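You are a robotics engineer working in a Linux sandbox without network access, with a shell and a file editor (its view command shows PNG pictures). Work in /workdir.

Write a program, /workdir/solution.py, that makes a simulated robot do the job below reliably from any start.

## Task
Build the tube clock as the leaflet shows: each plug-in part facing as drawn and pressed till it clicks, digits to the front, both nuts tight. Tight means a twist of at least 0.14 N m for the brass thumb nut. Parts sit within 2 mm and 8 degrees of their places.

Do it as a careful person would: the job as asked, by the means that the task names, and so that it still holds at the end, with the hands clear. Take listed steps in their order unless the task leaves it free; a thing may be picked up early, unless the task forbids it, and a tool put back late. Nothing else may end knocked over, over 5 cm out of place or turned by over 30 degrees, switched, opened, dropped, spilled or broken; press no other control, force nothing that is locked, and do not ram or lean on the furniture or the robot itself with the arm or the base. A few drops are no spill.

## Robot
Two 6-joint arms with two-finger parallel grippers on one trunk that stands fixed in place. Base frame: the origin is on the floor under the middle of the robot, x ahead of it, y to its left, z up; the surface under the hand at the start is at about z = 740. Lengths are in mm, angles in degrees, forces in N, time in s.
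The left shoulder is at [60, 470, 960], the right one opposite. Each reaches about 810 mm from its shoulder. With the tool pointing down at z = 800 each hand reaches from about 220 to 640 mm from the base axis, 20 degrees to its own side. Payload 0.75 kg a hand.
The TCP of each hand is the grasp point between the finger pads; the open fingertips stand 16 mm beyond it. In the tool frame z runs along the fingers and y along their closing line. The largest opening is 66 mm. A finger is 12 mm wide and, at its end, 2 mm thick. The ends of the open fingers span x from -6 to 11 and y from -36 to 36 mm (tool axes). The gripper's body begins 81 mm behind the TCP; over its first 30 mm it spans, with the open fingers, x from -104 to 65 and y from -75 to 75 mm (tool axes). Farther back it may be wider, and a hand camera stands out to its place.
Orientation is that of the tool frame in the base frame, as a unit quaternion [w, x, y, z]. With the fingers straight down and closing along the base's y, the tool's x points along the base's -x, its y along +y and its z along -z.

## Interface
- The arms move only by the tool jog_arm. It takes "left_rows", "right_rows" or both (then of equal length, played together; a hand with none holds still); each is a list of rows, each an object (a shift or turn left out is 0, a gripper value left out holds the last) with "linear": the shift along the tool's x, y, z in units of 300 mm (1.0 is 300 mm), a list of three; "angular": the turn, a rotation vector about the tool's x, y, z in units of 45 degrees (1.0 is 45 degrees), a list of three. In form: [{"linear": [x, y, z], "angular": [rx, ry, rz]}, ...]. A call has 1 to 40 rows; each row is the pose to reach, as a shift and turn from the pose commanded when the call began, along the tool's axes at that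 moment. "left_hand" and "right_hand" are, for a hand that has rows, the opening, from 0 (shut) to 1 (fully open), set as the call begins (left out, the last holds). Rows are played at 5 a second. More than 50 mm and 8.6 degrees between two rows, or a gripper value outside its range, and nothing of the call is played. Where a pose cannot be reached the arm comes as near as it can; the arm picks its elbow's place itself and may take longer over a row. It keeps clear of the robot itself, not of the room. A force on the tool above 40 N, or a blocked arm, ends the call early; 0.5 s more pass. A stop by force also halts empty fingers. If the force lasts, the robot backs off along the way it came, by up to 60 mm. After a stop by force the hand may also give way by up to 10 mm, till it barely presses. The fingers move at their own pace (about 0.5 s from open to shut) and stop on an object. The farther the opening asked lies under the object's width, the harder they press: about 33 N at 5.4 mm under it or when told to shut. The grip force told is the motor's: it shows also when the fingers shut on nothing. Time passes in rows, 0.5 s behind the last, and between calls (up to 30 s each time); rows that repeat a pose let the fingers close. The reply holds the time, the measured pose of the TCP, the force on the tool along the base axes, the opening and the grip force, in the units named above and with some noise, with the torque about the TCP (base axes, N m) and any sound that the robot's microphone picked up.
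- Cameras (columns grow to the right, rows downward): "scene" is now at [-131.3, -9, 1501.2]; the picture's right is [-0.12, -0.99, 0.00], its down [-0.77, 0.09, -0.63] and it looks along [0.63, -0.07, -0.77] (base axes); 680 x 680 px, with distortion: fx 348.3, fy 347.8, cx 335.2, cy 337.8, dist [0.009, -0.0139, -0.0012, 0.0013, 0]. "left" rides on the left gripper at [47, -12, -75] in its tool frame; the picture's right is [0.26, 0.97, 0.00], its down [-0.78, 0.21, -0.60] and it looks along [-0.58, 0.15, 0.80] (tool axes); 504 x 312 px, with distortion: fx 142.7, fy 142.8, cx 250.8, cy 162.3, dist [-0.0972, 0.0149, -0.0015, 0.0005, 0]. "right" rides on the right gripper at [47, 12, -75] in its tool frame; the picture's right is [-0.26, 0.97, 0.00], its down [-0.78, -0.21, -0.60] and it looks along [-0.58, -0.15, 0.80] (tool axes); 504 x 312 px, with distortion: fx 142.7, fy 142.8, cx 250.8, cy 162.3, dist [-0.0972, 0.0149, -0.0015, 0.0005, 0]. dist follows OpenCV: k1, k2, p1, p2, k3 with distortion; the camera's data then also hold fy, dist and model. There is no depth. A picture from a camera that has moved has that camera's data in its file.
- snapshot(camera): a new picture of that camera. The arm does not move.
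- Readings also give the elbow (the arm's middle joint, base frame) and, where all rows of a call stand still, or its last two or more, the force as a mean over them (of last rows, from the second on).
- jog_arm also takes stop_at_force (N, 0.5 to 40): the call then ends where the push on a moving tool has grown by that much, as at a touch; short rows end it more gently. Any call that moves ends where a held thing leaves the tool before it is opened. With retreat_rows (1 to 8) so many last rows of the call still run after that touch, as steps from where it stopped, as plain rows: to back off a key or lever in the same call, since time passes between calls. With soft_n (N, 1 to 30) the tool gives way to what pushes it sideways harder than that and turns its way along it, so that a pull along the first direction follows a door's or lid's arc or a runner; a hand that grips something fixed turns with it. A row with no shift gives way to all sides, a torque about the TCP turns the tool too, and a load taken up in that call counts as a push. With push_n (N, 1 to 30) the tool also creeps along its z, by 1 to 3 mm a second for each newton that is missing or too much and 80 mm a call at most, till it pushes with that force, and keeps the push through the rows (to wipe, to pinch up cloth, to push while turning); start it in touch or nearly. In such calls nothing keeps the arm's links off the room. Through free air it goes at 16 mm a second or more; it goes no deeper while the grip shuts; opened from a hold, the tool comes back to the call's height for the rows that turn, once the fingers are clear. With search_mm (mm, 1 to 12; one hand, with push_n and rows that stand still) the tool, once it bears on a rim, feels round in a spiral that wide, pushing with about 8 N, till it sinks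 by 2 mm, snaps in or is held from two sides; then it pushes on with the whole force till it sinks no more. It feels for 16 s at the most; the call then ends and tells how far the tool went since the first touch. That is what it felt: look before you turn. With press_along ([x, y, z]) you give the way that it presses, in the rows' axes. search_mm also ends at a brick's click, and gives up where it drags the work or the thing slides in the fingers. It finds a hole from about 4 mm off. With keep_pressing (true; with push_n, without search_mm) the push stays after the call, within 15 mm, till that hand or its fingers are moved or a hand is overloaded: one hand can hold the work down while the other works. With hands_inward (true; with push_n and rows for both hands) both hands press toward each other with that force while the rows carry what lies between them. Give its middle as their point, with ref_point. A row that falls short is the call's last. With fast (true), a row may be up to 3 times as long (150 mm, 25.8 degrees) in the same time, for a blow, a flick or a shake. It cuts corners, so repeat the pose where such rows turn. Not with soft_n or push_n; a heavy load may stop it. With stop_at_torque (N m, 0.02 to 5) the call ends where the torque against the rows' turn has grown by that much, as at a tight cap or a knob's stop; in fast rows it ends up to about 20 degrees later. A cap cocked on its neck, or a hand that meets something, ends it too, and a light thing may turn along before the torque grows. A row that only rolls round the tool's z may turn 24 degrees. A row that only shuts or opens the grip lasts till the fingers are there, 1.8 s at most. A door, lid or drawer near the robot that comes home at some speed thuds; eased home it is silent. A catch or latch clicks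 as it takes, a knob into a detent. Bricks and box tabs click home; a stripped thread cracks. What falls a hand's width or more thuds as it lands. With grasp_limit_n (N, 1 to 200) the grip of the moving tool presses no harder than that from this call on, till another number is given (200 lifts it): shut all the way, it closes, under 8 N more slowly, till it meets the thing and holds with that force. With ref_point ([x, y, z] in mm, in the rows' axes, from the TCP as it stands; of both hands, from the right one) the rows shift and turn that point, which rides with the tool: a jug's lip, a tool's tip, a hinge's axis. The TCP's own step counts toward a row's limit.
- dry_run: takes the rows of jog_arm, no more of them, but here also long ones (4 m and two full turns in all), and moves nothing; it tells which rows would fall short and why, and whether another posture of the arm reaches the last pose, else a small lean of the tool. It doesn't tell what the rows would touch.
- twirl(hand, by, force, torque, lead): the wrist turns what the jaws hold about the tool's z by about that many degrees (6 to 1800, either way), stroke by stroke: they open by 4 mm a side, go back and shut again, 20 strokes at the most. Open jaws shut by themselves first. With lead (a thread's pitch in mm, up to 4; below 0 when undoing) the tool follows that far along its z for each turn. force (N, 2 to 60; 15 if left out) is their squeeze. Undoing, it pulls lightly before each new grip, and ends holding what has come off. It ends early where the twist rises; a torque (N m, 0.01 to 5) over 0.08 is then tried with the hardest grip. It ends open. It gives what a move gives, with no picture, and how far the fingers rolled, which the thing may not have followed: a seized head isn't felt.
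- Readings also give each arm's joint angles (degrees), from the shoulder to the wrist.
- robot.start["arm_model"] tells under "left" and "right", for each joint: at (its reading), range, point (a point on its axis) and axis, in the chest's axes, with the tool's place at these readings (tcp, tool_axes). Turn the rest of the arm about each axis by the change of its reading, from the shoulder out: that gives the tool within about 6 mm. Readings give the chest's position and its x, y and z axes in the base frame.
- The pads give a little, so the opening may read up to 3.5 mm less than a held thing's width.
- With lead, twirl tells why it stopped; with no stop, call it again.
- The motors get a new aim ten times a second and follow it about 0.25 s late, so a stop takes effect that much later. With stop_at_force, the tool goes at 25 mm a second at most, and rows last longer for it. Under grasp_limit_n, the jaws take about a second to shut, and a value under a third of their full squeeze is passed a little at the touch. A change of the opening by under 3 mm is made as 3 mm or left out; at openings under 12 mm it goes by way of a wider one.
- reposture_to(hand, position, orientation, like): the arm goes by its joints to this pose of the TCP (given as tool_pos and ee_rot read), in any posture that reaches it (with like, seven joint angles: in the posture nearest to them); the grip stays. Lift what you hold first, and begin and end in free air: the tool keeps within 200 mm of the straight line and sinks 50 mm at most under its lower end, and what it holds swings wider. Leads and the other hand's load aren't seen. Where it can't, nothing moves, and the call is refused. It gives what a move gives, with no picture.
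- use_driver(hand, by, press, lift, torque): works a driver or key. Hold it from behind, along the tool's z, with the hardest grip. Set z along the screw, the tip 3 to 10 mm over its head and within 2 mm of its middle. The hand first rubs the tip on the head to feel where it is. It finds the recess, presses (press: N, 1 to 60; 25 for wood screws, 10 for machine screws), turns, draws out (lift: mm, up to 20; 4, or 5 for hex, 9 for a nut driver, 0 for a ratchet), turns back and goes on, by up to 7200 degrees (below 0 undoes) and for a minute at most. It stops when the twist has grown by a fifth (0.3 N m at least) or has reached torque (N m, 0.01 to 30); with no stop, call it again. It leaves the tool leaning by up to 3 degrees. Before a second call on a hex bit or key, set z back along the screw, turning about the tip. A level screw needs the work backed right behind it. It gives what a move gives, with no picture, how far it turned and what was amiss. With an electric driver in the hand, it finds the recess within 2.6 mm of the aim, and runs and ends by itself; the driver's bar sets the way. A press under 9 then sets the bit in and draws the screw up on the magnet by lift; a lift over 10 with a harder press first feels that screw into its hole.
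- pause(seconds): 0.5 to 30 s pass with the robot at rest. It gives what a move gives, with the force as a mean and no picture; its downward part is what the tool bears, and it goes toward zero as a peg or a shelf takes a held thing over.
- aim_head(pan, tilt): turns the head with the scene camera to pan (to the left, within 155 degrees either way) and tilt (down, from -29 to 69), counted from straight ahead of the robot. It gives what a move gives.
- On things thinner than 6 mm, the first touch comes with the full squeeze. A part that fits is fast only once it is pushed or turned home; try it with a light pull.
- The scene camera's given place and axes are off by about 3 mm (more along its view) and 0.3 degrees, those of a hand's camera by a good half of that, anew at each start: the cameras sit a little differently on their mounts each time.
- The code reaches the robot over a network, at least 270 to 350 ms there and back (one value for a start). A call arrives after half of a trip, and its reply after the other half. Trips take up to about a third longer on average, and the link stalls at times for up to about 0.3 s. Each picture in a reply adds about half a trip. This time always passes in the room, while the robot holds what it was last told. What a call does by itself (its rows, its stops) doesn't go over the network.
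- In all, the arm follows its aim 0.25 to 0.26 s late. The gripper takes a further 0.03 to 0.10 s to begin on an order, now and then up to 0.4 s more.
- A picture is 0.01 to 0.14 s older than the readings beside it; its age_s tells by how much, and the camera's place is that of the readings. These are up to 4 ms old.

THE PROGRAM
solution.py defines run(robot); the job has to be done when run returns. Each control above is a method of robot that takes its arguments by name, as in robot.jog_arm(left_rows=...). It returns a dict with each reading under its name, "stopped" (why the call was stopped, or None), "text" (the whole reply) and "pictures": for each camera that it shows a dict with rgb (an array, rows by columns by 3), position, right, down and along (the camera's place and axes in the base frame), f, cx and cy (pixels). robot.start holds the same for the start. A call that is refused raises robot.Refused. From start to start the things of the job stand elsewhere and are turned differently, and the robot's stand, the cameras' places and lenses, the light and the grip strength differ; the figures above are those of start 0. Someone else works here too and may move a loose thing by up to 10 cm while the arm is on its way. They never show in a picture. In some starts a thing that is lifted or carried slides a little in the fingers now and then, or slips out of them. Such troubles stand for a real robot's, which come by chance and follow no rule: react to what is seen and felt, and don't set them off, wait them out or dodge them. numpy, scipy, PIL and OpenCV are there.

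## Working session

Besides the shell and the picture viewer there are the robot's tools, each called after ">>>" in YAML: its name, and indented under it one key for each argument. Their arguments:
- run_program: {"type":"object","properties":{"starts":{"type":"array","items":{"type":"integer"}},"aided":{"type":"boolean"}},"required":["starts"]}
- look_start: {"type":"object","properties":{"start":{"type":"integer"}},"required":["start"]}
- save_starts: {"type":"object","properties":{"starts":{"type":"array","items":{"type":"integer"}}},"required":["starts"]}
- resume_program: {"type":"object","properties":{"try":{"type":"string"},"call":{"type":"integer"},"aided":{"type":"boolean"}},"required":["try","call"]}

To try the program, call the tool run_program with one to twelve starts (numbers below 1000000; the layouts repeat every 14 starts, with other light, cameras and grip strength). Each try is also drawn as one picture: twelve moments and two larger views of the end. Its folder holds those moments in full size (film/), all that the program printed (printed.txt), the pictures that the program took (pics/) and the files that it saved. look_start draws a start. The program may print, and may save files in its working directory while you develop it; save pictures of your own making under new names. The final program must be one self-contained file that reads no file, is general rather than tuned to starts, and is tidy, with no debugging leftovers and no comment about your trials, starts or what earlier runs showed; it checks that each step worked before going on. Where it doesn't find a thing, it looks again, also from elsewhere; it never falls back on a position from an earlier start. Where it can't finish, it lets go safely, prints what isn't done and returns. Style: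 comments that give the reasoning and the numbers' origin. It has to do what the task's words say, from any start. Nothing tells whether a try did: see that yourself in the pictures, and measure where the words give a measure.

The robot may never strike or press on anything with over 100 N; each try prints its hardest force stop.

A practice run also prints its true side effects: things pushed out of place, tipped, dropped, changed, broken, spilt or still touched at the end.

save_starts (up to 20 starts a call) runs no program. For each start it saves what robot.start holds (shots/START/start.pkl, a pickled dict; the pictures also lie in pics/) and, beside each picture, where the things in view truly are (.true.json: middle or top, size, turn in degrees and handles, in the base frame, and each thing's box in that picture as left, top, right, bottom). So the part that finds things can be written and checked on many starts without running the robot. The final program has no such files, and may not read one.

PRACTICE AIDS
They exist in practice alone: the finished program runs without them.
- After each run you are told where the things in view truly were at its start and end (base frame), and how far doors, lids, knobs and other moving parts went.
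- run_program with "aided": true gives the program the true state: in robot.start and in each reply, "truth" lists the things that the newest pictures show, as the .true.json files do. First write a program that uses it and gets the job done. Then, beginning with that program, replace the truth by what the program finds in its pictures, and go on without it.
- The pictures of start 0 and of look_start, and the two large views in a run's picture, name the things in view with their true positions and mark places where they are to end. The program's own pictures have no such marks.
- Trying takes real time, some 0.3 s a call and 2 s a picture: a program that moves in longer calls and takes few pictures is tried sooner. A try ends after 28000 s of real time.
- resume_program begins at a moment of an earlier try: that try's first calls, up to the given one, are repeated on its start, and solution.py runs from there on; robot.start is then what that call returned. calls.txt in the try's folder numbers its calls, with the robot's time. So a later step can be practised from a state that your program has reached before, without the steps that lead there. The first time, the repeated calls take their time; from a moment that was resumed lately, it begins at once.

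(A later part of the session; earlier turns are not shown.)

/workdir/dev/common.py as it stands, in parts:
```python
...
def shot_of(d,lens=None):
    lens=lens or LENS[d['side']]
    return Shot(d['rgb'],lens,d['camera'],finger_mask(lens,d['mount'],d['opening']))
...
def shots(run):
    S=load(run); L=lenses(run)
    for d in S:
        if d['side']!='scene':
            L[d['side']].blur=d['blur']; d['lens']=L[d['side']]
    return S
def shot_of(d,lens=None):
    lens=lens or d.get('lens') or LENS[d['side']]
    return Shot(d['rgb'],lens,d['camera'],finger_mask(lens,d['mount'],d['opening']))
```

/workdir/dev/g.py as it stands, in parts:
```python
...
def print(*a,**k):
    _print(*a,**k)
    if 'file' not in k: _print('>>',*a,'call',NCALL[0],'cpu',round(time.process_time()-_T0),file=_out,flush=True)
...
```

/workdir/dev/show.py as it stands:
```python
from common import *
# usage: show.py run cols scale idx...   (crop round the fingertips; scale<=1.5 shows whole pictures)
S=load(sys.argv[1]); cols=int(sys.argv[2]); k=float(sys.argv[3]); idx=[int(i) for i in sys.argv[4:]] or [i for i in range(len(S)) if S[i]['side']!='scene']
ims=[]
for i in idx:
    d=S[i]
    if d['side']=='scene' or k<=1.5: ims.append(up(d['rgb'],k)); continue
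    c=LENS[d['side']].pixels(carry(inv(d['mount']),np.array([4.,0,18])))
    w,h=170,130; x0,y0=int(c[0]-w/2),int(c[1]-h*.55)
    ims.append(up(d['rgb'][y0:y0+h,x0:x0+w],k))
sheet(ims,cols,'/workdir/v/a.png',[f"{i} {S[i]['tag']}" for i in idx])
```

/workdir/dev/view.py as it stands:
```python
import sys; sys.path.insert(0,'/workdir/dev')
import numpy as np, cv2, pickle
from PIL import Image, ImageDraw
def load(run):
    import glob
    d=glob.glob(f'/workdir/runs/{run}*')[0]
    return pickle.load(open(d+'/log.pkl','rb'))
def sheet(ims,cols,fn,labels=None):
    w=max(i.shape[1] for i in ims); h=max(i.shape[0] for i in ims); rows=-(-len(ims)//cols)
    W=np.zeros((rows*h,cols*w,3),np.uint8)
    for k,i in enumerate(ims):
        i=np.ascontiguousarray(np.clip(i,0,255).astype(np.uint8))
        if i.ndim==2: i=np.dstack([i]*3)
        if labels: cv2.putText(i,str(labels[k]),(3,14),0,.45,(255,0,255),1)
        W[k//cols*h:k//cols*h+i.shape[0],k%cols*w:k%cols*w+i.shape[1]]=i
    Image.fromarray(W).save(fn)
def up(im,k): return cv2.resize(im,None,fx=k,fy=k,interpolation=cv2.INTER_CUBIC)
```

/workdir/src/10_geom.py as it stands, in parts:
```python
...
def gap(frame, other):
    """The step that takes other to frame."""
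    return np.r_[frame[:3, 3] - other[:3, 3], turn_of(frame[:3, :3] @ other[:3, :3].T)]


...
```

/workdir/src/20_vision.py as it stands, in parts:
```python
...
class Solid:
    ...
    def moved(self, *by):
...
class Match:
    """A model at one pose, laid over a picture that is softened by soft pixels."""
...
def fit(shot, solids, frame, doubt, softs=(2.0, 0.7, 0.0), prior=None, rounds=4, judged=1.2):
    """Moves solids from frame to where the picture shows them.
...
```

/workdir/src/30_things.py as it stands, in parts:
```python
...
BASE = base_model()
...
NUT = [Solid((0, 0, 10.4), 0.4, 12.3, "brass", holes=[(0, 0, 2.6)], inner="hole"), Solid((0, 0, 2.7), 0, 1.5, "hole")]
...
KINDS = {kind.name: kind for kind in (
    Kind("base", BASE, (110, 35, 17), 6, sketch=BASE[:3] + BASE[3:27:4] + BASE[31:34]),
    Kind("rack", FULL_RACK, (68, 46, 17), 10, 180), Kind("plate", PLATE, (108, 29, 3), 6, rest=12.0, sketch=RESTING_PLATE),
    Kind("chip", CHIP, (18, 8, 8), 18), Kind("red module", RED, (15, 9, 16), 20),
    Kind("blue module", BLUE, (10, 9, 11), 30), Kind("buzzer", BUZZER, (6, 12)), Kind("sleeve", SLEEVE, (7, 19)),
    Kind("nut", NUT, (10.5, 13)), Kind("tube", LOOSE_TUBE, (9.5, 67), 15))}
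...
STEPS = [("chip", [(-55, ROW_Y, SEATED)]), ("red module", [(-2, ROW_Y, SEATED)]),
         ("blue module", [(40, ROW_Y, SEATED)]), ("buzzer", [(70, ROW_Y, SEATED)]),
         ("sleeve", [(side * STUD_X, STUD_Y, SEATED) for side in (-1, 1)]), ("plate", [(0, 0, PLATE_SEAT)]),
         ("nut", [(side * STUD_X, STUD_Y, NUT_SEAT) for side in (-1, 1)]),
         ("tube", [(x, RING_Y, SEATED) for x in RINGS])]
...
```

```bash
cd /workdir; cat runs/028_start0/out.txt | cut -c1-220 | grep -v '^ *[~^]*$'
```

```text
== chip call 69
  plan chip [511.7 -191.4] 162.0 right lean 5 roll -0 w 16 to [322.3 32.2] leeway 19.34 14.73
   loose #0 chip 0.89 1.0 moved [-0.3 -0.5 4.0] err [7.4 -0.9 0.0] -1.0
   loose #1 chip 0.88 1.0 moved [0.2 -0.2 0.2] err [7.6 -1.1 0.0] -0.8
  took chip open 14.4 hold [4.8 0.0 21.4] call 81
   held #2 0.81 moved [0.0 0.2 0.4 -0.1 0.0 0.1] err [7.2 -0.2 -0.9] -0.2 tilt 1
   base #2 0.83 0.82 moved [-0.0 -0.0 0.2 -0.2] err [7.2 -0.8 0.2] -0.2
   held #3 0.85 moved [0.1 -0.1 -0.2 0.1 0.4 -0.1] err [8.0 0.3 -1.1] -0.2
   base #3 0.81 0.81 moved [0.1 -0.0 -0.1 0.0] err [7.3 -0.8 0.0] -0.2
  lined [-0.3 -0.1 3.2 -0.1 0.0 0.0]
   press 8.0 F [3.2 4.8 10.4] moved [-0.1 0.0 -0.5] z 17.9
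   HEARD snap 93
   press 15.0 F [-0.5 0.0 15.9] moved [0.3 -0.1 -1.1] z 16.8
   base #4 0.86 0.85 moved [-0.1 1.2 0.0 0.2] err [7.3 -0.6 0.0] -0.0
  mounted #4 chip 0.79 [-0.0 0.0 -1.1 -0.0 0.1 0.0] true err [7.3 -0.6 -0.0] -0.0
>> chip: in place call 98 cpu 3
== red module call 98
  plan red module [448.9 -224.6] -160.0 right lean -0 roll -0 w 18 to [322.3 -19.6] leeway 29.09 21.17
   loose #5 red module 0.92 1.0 moved [0.3 0.3 -7.3] err [6.2 -1.3 0.0] -0.3
   loose #6 red module 0.91 1.0 moved [0.4 0.2 0.2] err [6.6 -1.1 0.0] -0.1
  took red module open 17.0 hold [3.7 0.0 22.8] call 109
   held #7 0.83 moved [-0.5 -0.4 -0.3 0.0 0.1 -0.0] err [8.3 0.4 -0.9] -0.0
   base #7 0.87 0.76 moved [-0.1 -0.1 0.1 0.0] err [7.2 -0.7 0.1] 0.0
   held #8 0.88 moved [-0.1 0.3 0.1 -0.1 -0.0 0.0] err [8.1 0.0 -1.4] -0.1
   base #8 0.85 0.76 moved [0.1 -0.0 0.1 -0.0] err [7.3 -0.7 0.2] -0.0
  lined [-0.1 -0.3 3.5 0.2 0.1 0.1]
   press 8.0 F [0.1 -1.9 8.5] moved [0.3 -0.3 -0.5] z 19.5
   press 15.0 F [0.9 1.8 15.5] moved [0.4 -0.4 -0.4] z 19.1
   press 21.0 F [3.6 3.9 20.9] moved [0.5 -1.4 -3.7] z 15.4
   base #9 0.81 0.76 moved [-0.3 0.3 -0.1 0.0] err [7.0 -0.4 0.1] 0.0
   held #9 0.63 moved [-2.2 -0.3 -0.6 -0.1 -1.1 0.1] err [7.5 2.0 -3.8] 0.3 tilt 7
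   held #10 0.51 moved [0.0 0.0 0.0 0.0 0.0 0.0] err [8.1 0.6 -1.0] -0.3 tilt 6
   base #10 0.87 0.76 moved [0.1 -0.3 -0.1 -0.0] err [7.1 -0.7 -0.1] 0.0
   held #11 0.66 moved [-0.0 -0.1 0.2 0.0 -1.4 0.0] err [7.9 0.7 -0.9] -0.0 tilt 6
   base #11 0.85 0.75 moved [-0.1 -0.1 0.2 -0.0] err [7.1 -0.8 0.1] -0.0
  lined [0.3 -0.6 2.7 -0.2 -0.1 0.0]
   press 8.0 F [-4.4 1.9 22.0] moved [0.0 -0.5 0.1] z 17.8
   press 15.0 F [-1.7 4.8 30.9] moved [-0.1 -0.3 0.3] z 18.1
   call 135 stopped in row 9 (right hand): the force on the tool passed its limit at 42 N (the readings are from after the 
   press 21.0 F [-0.9 -1.2 1.9] moved [-0.4 -0.2 0.3] z 18.4
   base #12 0.8 0.77 moved [-0.5 -0.4 -0.0 0.0] err [7.6 -0.2 0.1] 0.0
   held #12 0.83 moved [0.3 -0.2 -0.3 -0.0 1.2 0.0] err [7.8 0.1 -1.1] 0.0 tilt 6
   base #13 0.82 0.82 moved [-0.3 0.1 -0.1 -0.1] err [7.3 -0.1 -0.0] -0.0
   press 8.0 F [0.6 -0.5 10.1] moved [0.0 -0.4 -0.3] None
   HEARD snap 148
   press 15.0 F [-0.3 1.0 14.9] moved [0.2 -0.2 -1.0] None
   base #14 0.88 0.76 moved [0.3 -0.2 -0.0 -0.1] err [7.6 -0.3 -0.0] -0.1
  mounted #14 red module 0.88 [-0.0 0.3 -0.4 0.3 -0.1 0.5] true err [7.7 -0.4 -0.0] -1.1
>> red module: in place call 151 cpu 10
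== blue module call 151
  plan blue module [401.6 -190.1] -120.0 right lean -0 roll -0 w 18 to [321.6 -62.4] leeway 31.64 27.52
   loose #15 blue module 0.94 1.0 moved [0.3 0.0 9.1] err [6.9 -1.1 -0.5] -0.9
   loose #16 blue module 0.97 1.0 moved [0.0 0.3 0.2] err [6.9 -0.8 -0.5] -0.7
  took blue module open 17.0 hold [4.0 0.0 22.1] call 162
   held #17 0.69 moved [0.2 -0.1 -0.1 -0.1 0.0 0.0] err [7.5 0.5 -1.6] -0.9
   base #17 0.83 0.73 moved [-0.2 0.1 -0.0 0.1] err [7.4 -0.3 -0.1] -0.0
   held #18 0.84 moved [-0.2 0.0 0.1 0.0 -0.1 0.0] err [7.5 0.9 -2.3] -0.1
   base #18 0.79 0.75 moved [-0.1 0.1 -0.1 -0.1] err [7.3 -0.2 -0.1] -0.1
  lined [0.3 -0.4 3.0 -0.1 -0.0 -0.2]
   press 8.0 F [-0.4 -1.4 10.3] moved [0.2 0.0 -0.1] z 18.0
   HEARD snap 173
   press 15.0 F [1.5 3.3 18.1] moved [-0.1 -0.3 -1.2] z 16.8
   base #19 0.84 0.78 moved [-1.1 0.7 0.0 -0.3] err [7.2 -0.5 -0.1] -0.3
  mounted #19 blue module 0.88 [-0.0 0.2 -0.1 0.1 0.0 0.5] true err [7.1 -0.6 -0.6] -0.3
>> blue module: in place call 178 cpu 12
== buzzer call 178
  plan buzzer [363.1 -350.5] 0.0 right lean -0 roll -0 w 12 to [319.9 -91.6] leeway 24.51 31.36
   loose #20 buzzer 0.97 1.0 moved [-2.5 -0.6 -0.0] err [5.6 -1.1 0.0]
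   loose #21 buzzer 0.96 1.0 moved [-0.2 -0.1 -0.0] err [5.3 -1.2 0.0]
  took buzzer open 10.3 hold [2.7 -0.0 22.7] call 192
   held #22 0.87 moved [-0.1 0.3 0.4 0.0 0.3 -0.0] err [7.4 -0.4 -1.0]
   base #22 0.88 0.56 moved [0.4 0.1 0.2 -0.1] err [7.6 -0.4 0.1] -0.5
   held #23 0.94 moved [-0.1 -0.4 -0.3 -0.0 -0.3 0.1] err [7.4 -0.0 -0.6]
   base #23 0.86 0.54 moved [-0.1 0.1 0.0 0.0] err [7.5 -0.3 0.1] -0.5
  lined [0.4 0.0 3.0 0.1 -0.0 -0.1]
   press 8.0 F [0.8 0.2 10.0] moved [0.0 -0.2 -0.5] z 17.5
   HEARD snap 202
   press 15.0 F [1.6 2.0 17.1] moved [-0.1 -0.2 -1.1] z 16.5
   base #24 0.9 0.57 moved [-0.3 2.1 0.2 0.2] err [7.2 -0.2 0.3] -0.2
  mounted #24 buzzer 0.98 [0.1 -0.1 -0.5 -0.1 -0.1 -0.0] true err [7.0 -0.3 0.3]
>> buzzer: in place call 207 cpu 14
== sleeve call 207
  plan sleeve [491.8 -230.9] 0.0 right lean -0 roll -0 w 14 to [306.8 -117.2] leeway 24.38 35.98
   loose #25 sleeve 0.99 1.0 moved [-1.3 -1.6 -0.0] err [6.5 -1.5 0.0]
   loose #26 sleeve 0.98 1.0 moved [-0.1 0.1 -0.0] err [6.4 -1.5 0.0]
  took sleeve open 12.7 hold [3.5 0.0 26.5] call 218
   held #27 0.71 moved [-0.3 -0.0 -0.4 0.0 -0.5 -0.0] err [6.6 -0.4 -0.8] tilt 1
   base #27 0.92 0.53 moved [0.1 -0.5 -0.6 0.1] err [7.3 -0.7 -0.3] -0.1
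   held #28 0.52 moved [0.0 0.0 0.0 0.0 0.0 0.0] err [6.7 0.0 -0.7] tilt 1
   base #28 0.89 0.49 moved [-0.1 0.2 0.2 -0.0] err [7.1 -0.5 -0.1] -0.1
  lined [0.0 0.1 3.7 -0.1 0.0 -0.2]
   base #29 0.88 0.48 moved [0.1 -0.1 0.2 -0.1] err [7.2 -0.5 0.1] -0.2
  hole 39.63 [-1.2 -0.4 21.6 0.0 0.1 -0.2] err [7.4 -0.3 -0.3]
   base #30 0.91 0.75 moved [-0.4 0.0 -0.1 -0.3] err [6.9 -0.5 -0.1] -0.5
  mounted #30 sleeve 0.5 [0.3 1.0 0.2 0.3 -0.2 0.0] true err [7.0 -1.6 -0.0]
>> sleeve: in place call 231 cpu 16
== sleeve call 231
  plan sleeve [592.9 -218.6] 0.0 right lean 15 roll -0 w 14 to [307.7 78.4] leeway 15.91 14.9
   loose #31 sleeve 0.98 1.0 moved [1.5 -2.2 0.0] err [6.4 -1.8 0.0]
   loose #32 sleeve 0.98 1.0 moved [0.4 0.2 0.0] err [6.7 -1.6 0.0]
  took sleeve open 12.7 hold [8.1 0.0 25.6] call 242
   held #33 0.98 moved [0.3 0.1 0.1 0.0 -0.1 0.0] err [8.3 0.4 -1.0]
   base #33 0.9 1.0 moved [0.2 0.2 -0.3 0.1] err [7.1 -0.3 -0.3] -0.4
   held #34 0.97 moved [0.0 -0.0 -0.0 0.0 -0.0 -0.0] err [8.2 -0.6 -1.3]
   base #34 0.88 1.0 moved [0.1 -0.2 0.2 -0.0] err [7.2 -0.4 -0.2] -0.4
  lined [0.3 0.1 3.2 -0.0 -0.1 -0.0]
   base #35 0.87 0.99 moved [0.0 0.2 0.3 0.0] err [7.2 -0.2 0.1] -0.4
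  hole 47.97 [-3.5 0.7 30.0 0.2 0.7 -0.1] err [8.5 0.2 -1.0] tilt 1
   call 251 stopped in row 3 (right hand): it sank and bears again, or is held from two sides; the commanded pose is now t  [-1.8, -3.2, -31.2]
   base #36 0.73 0.96 moved [-1.7 0.7 -0.1 -0.2] err [7.4 -0.5 0.0] -0.6
  hole 16.48 [0.2 0.4 -1.5 0.6 1.0 -0.2] err [7.7 0.1 -1.0] tilt 2
   base #37 0.91 0.97 moved [0.4 1.1 -0.5 0.3] err [7.8 -0.4 -0.5] -0.3
  mounted #37 sleeve 0.68 [0.7 0.1 -0.7 -0.1 0.1 -0.0] true err [7.4 0.6 -0.5]
>> sleeve: in place call 258 cpu 20
== plate call 258
  plan plate [611.7 -13.0] -89.23 right lean 34 roll -5 w 14 to [301.9 -17.4] leeway 0.67 34.68
   loose #38 plate 0.87 0.93 moved [1.0 -1.9 -0.0] err [7.6 -1.8 0.0] -0.3
   loose #39 plate 0.85 0.75 moved [2.1 1.3 0.3] err [7.7 -1.5 0.0] 0.0
  took plate open 12.7 hold [-6.3 29.3 24.6] call 271
   held #40 0.95 moved [1.4 0.9 -0.5 -1.3 -0.0 -1.8] err [6.7 -0.7 -0.0] 0.2 tilt 1
   base #40 0.9 1.0 moved [-0.3 -0.0 0.3 0.1] err [7.6 -0.4 -0.2] -0.2
   held #41 0.89 moved [-0.0 0.0 0.1 -0.0 0.0 -0.0] err [7.0 -0.3 -0.2] -0.3
   base #41 0.86 0.86 moved [0.2 0.2 0.2 -0.1] err [7.7 -0.2 0.0] -0.4
  lined [-0.2 -0.2 4.0 -0.1 0.1 0.1]
   base #42 0.85 0.73 moved [0.0 -0.0 0.4 0.1] err [7.7 -0.2 0.4] -0.3
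   held #42 0.83 moved [0.0 0.0 -0.1 0.0 0.0 -0.0] err [6.7 0.4 -0.2] -0.3
  hole 39.62 [-0.6 0.0 2.4 0.0 -0.1 -0.1] err [6.7 0.4 -0.2] -0.3
   base #43 0.85 0.58 moved [0.1 0.3 0.3 0.1] err [7.7 0.1 0.7] -0.2
  mounted #43 plate 0.89 [0.1 0.2 1.6 5.2 -0.1 0.1] true err [6.6 0.1 0.7] -0.2
>> plate: in place call 285 cpu 24
== nut call 285
  plan nut [554.9 -292.5] 0.0 right lean -0 roll -0 w 21.0 to [305.5 -114.9] leeway 17.9 37.66
   loose #44 nut 0.69 1.0 moved [0.1 -2.6 -0.0] err [7.1 -2.0 0.0]
   loose #45 nut 0.78 1.0 moved [-0.4 0.0 -0.0] err [6.6 -2.0 0.0]
  took nut open 19.2 hold [1.8 0.0 18.5] call 298
   held #46 0.78 moved [-0.7 -0.5 -0.2 0.0 -0.6 0.0] err [8.1 0.4 -1.2] tilt 1
   base #46 0.87 0.34 moved [-0.5 -0.4 -1.4 -0.3] err [7.4 -0.3 -0.7] -0.5
   held #47 0.81 moved [0.1 -0.0 -0.0 -0.0 -0.1 0.0] err [8.2 0.6 -1.2] tilt 1
   base #47 0.86 0.27 moved [0.1 -0.1 0.7 -0.1] err [7.5 -0.4 -0.0] -0.5
  lined [-0.7 -0.2 3.0 -0.0 -0.1 -0.2]
   base #48 0.84 0.27 moved [0.4 -0.0 0.2 -0.1] err [7.9 -0.4 0.2] -0.6
  hole 47.41 [-3.0 -0.9 7.4 0.0 0.3 0.1] err [8.1 0.5 -1.4] tilt 1
   call 310 stopped in row 3 (right hand): it sank and bears again, or is held from two sides; the commanded pose is now t  [-0.7, -0.9, -4.5]
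   base #49 0.82 0.27 moved [-1.7 -0.2 -0.3 -0.8] err [7.2 -0.6 -0.2] -0.4
  hole 43.11 [-2.5 1.5 3.1 0.0 0.2 0.5] err [8.5 0.8 -1.0]
   base #50 0.91 0.36 moved [-0.4 -0.9 -0.6 -0.3] err [7.8 -0.5 -0.8] 0.3
  mounted #50 nut 0.51 [-0.1 0.9 1.1 0.6 -0.7 -0.0] true err [6.9 -1.5 -0.2]
>> nut: in place call 317 cpu 38
   base #51 0.71 0.99 moved [0.3 0.4 0.3 -0.0] err [8.0 -0.2 -0.5] 0.3
  twist 148.8 open 19.2 T 0.02 [(784.0, -15.0), (740.0, -85.0)]
   base #52 0.69 0.98 moved [-0.1 -1.2 -0.2 -0.3] err [7.9 -0.4 -0.7] -0.0
  twist 149.43 open 19.2 T -0.01 [(783.0, 44.0), (740.0, -85.0)]
   base #53 0.7 0.97 moved [-0.2 -0.3 -0.0 0.1] err [7.7 -0.7 -0.8] 0.0
  twist 148.72 open 19.2 T 0.04 [(782.0, 104.0), (740.0, -85.0)]
   base #54 0.71 0.98 moved [0.6 -0.8 -0.0 -0.1] err [7.4 -0.5 -0.8] -0.1
  twist 148.95 open 19.2 T 0.01 [(782.0, 163.0), (740.0, -85.0)]
   base #55 0.71 0.97 moved [1.3 -0.7 -0.2 -1.1] err [7.6 -1.1 -1.0] -0.2
  twist 149.03 open 19.2 T 0.02 [(781.0, -137.0), (740.0, -85.0)]
   base #56 0.74 0.97 moved [-0.2 -0.2 0.1 -0.9] err [7.5 -0.4 -0.9] -0.0
  twist 149.23 open 19.0 T -0.01 [(780.0, -78.0), (740.0, -85.0)]
   base #57 0.72 0.97 moved [-0.5 0.2 -0.0 -0.5] err [6.9 -0.1 -0.9] 0.4
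  twist 149.63 open 19.0 T 0.02 [(780.0, -18.0), (740.0, -85.0)]
   base #58 0.72 0.98 moved [0.9 -0.7 0.3 -0.0] err [7.9 -0.9 -0.5] -0.6
   call 397 stopped in row 10 (right hand): the torque grew by the amount asked; the commanded pose is now the measured on 
  twist -83.39 open 19.2 T -0.09 [(779.0, -84.0), (740.0, -85.0)]
== nut call 400
  plan nut [648.5 -191.3] 0.0 right lean 25 roll -0 w 21.0 to [313.7 75.5] leeway 7.27 22.32
   loose #59 nut 0.96 1.0 moved [-0.4 -1.4 0.0] err [7.1 -1.8 0.0]
   loose #60 nut 0.94 1.0 moved [0.2 -0.2 0.0] err [7.3 -2.0 0.0]
  took nut open 19.2 hold [8.4 -0.0 19.2] call 413
   held #61 0.56 moved [0.0 0.0 0.0 0.0 0.0 0.0] err [8.2 0.1 -0.9] tilt 1
   base #61 0.8 1.0 moved [-0.2 -0.3 -0.4 -0.1] err [7.7 -0.2 -0.9] 0.3
   held #62 0.67 moved [-1.4 -0.1 0.4 0.0 -0.6 0.0] err [9.1 1.6 -0.6]
   base #62 0.8 0.99 moved [-0.1 0.1 0.3 0.0] err [7.6 -0.1 -0.6] 0.3
  lined [-0.8 1.1 2.6 0.3 0.2 -0.0]
   base #63 0.75 0.98 moved [0.1 -0.1 0.6 0.2] err [7.8 -0.2 -0.1] 0.6
  hole 48.24 [-2.5 -0.1 8.2 0.3 0.6 -0.2] err [9.5 1.7 -0.9] tilt 1
   call 425 stopped in row 3 (right hand): it sank and bears again, or is held from two sides; the commanded pose is now t  [0.5, -4.7, -4.7]
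tion.py", line 1955, in run
    try: main(job)
  File "solution.py", line 1959, in main
    def main(job): job.build()
  File "solution.py", line 1850, in build
    self.mount(name)
  File "solution.py", line 1902, in g
    r=f(*a,**k)
  File "solution.py", line 1761, in mount
    self.slip_on(arm, seat)
  File "solution.py", line 1728, in slip_on
    if self.highest_hole(arm, seat) < max(rest + 2, STUD - 5):
  File "solution.py", line 1902, in g
    r=f(*a,**k)
  File "solution.py", line 1740, in highest_hole
    self.see_base(arm, shot)
  File "solution.py", line 1902, in g
    r=f(*a,**k)
  File "solution.py", line 1390, in see_base
    raise Trouble("the base is not where it was")
sol.Trouble: the base is not where it was
```

View /workdir/runs/028_start0/film.png

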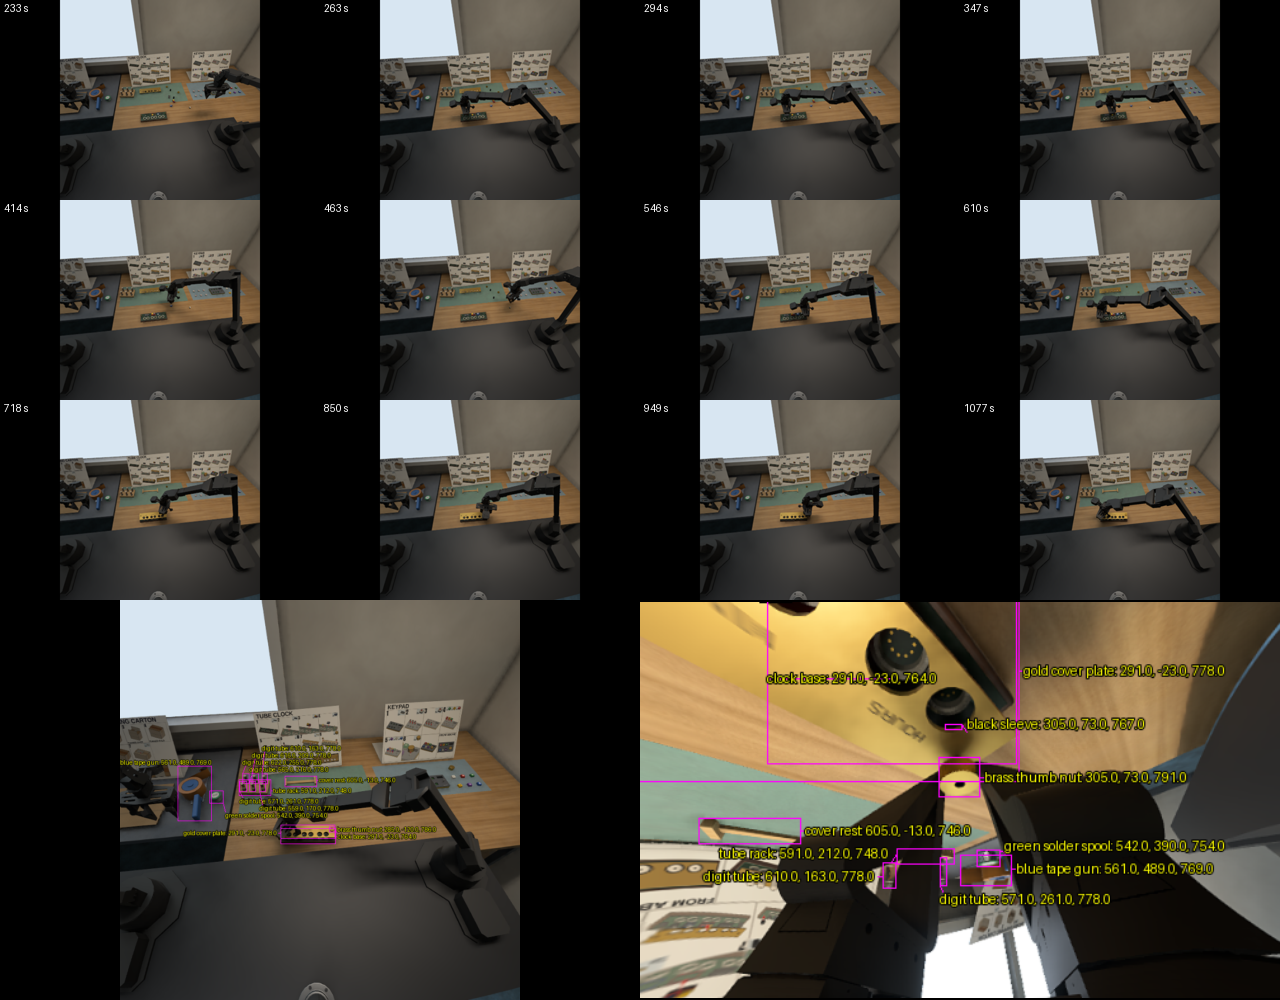

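```bash
cd /workdir; sed -n 122,137p runs/028_start0/calls.txt; cd dev; export OMP_NUM_THREADS=1 OPENBLAS_NUM_THREADS=1; cp ../runs/026_start0/lenses.pkl ../runs/028_start0/ 2>/dev/null; cat > q4.py <<'E'
from common import *
S=shots('028')
M=BASE+[s.moved(*p) for n,ps in STEPS[:6] for p in ps for s in KINDS[n].solids]
ims=[]
for i in (52,63,64):
    d=S[i]; sh=shot_of(d); Mm=M+[s.moved(98,4,40) for s in NUT]
    m=fit(sh,Mm,d['base'],(10,10,1.5,.3,.3,8),(3,1.5,.7,0)); print(m.score,gap(m.frame,d['base']))
    m=Match(sh,Mm,m.frame,0,(100,0,400,200))
    ims+=[up(m.image,1.7),up(m.drawn,1.7),up(128+2*m.error,1.7)]
sheet(ims,3,'/workdir/v/b.png')
E
python q4.py; python show.py 028 5 1.8 8 9 10 12 27 28 30 37 44 45 47 49 50 61 62
```

```text
122 339.6 s jog_arm
123 339.9 s snapshot
124 343.2 s jog_arm
125 345.1 s jog_arm
126 346.7 s jog_arm
127 347.1 s snapshot
128 349.7 s jog_arm
129 350.0 s snapshot
130 352.6 s jog_arm
131 354.6 s jog_arm
132 372.4 s jog_arm
133 375.0 s jog_arm
134 377.6 s jog_arm
135 380.2 s jog_arm
136 381.8 s jog_arm
137 382.1 s snapshot
0.6915290057659149 [-0.2  -1.05 -0.41 -0.02 -0.05 -0.39]
0.6891859769821167 [ 0.09 -0.16  0.57 -0.06  0.1   0.23]
0.6515611708164215 [-2.81 -0.67 -0.16 -0.03  0.06 -1.41]
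```

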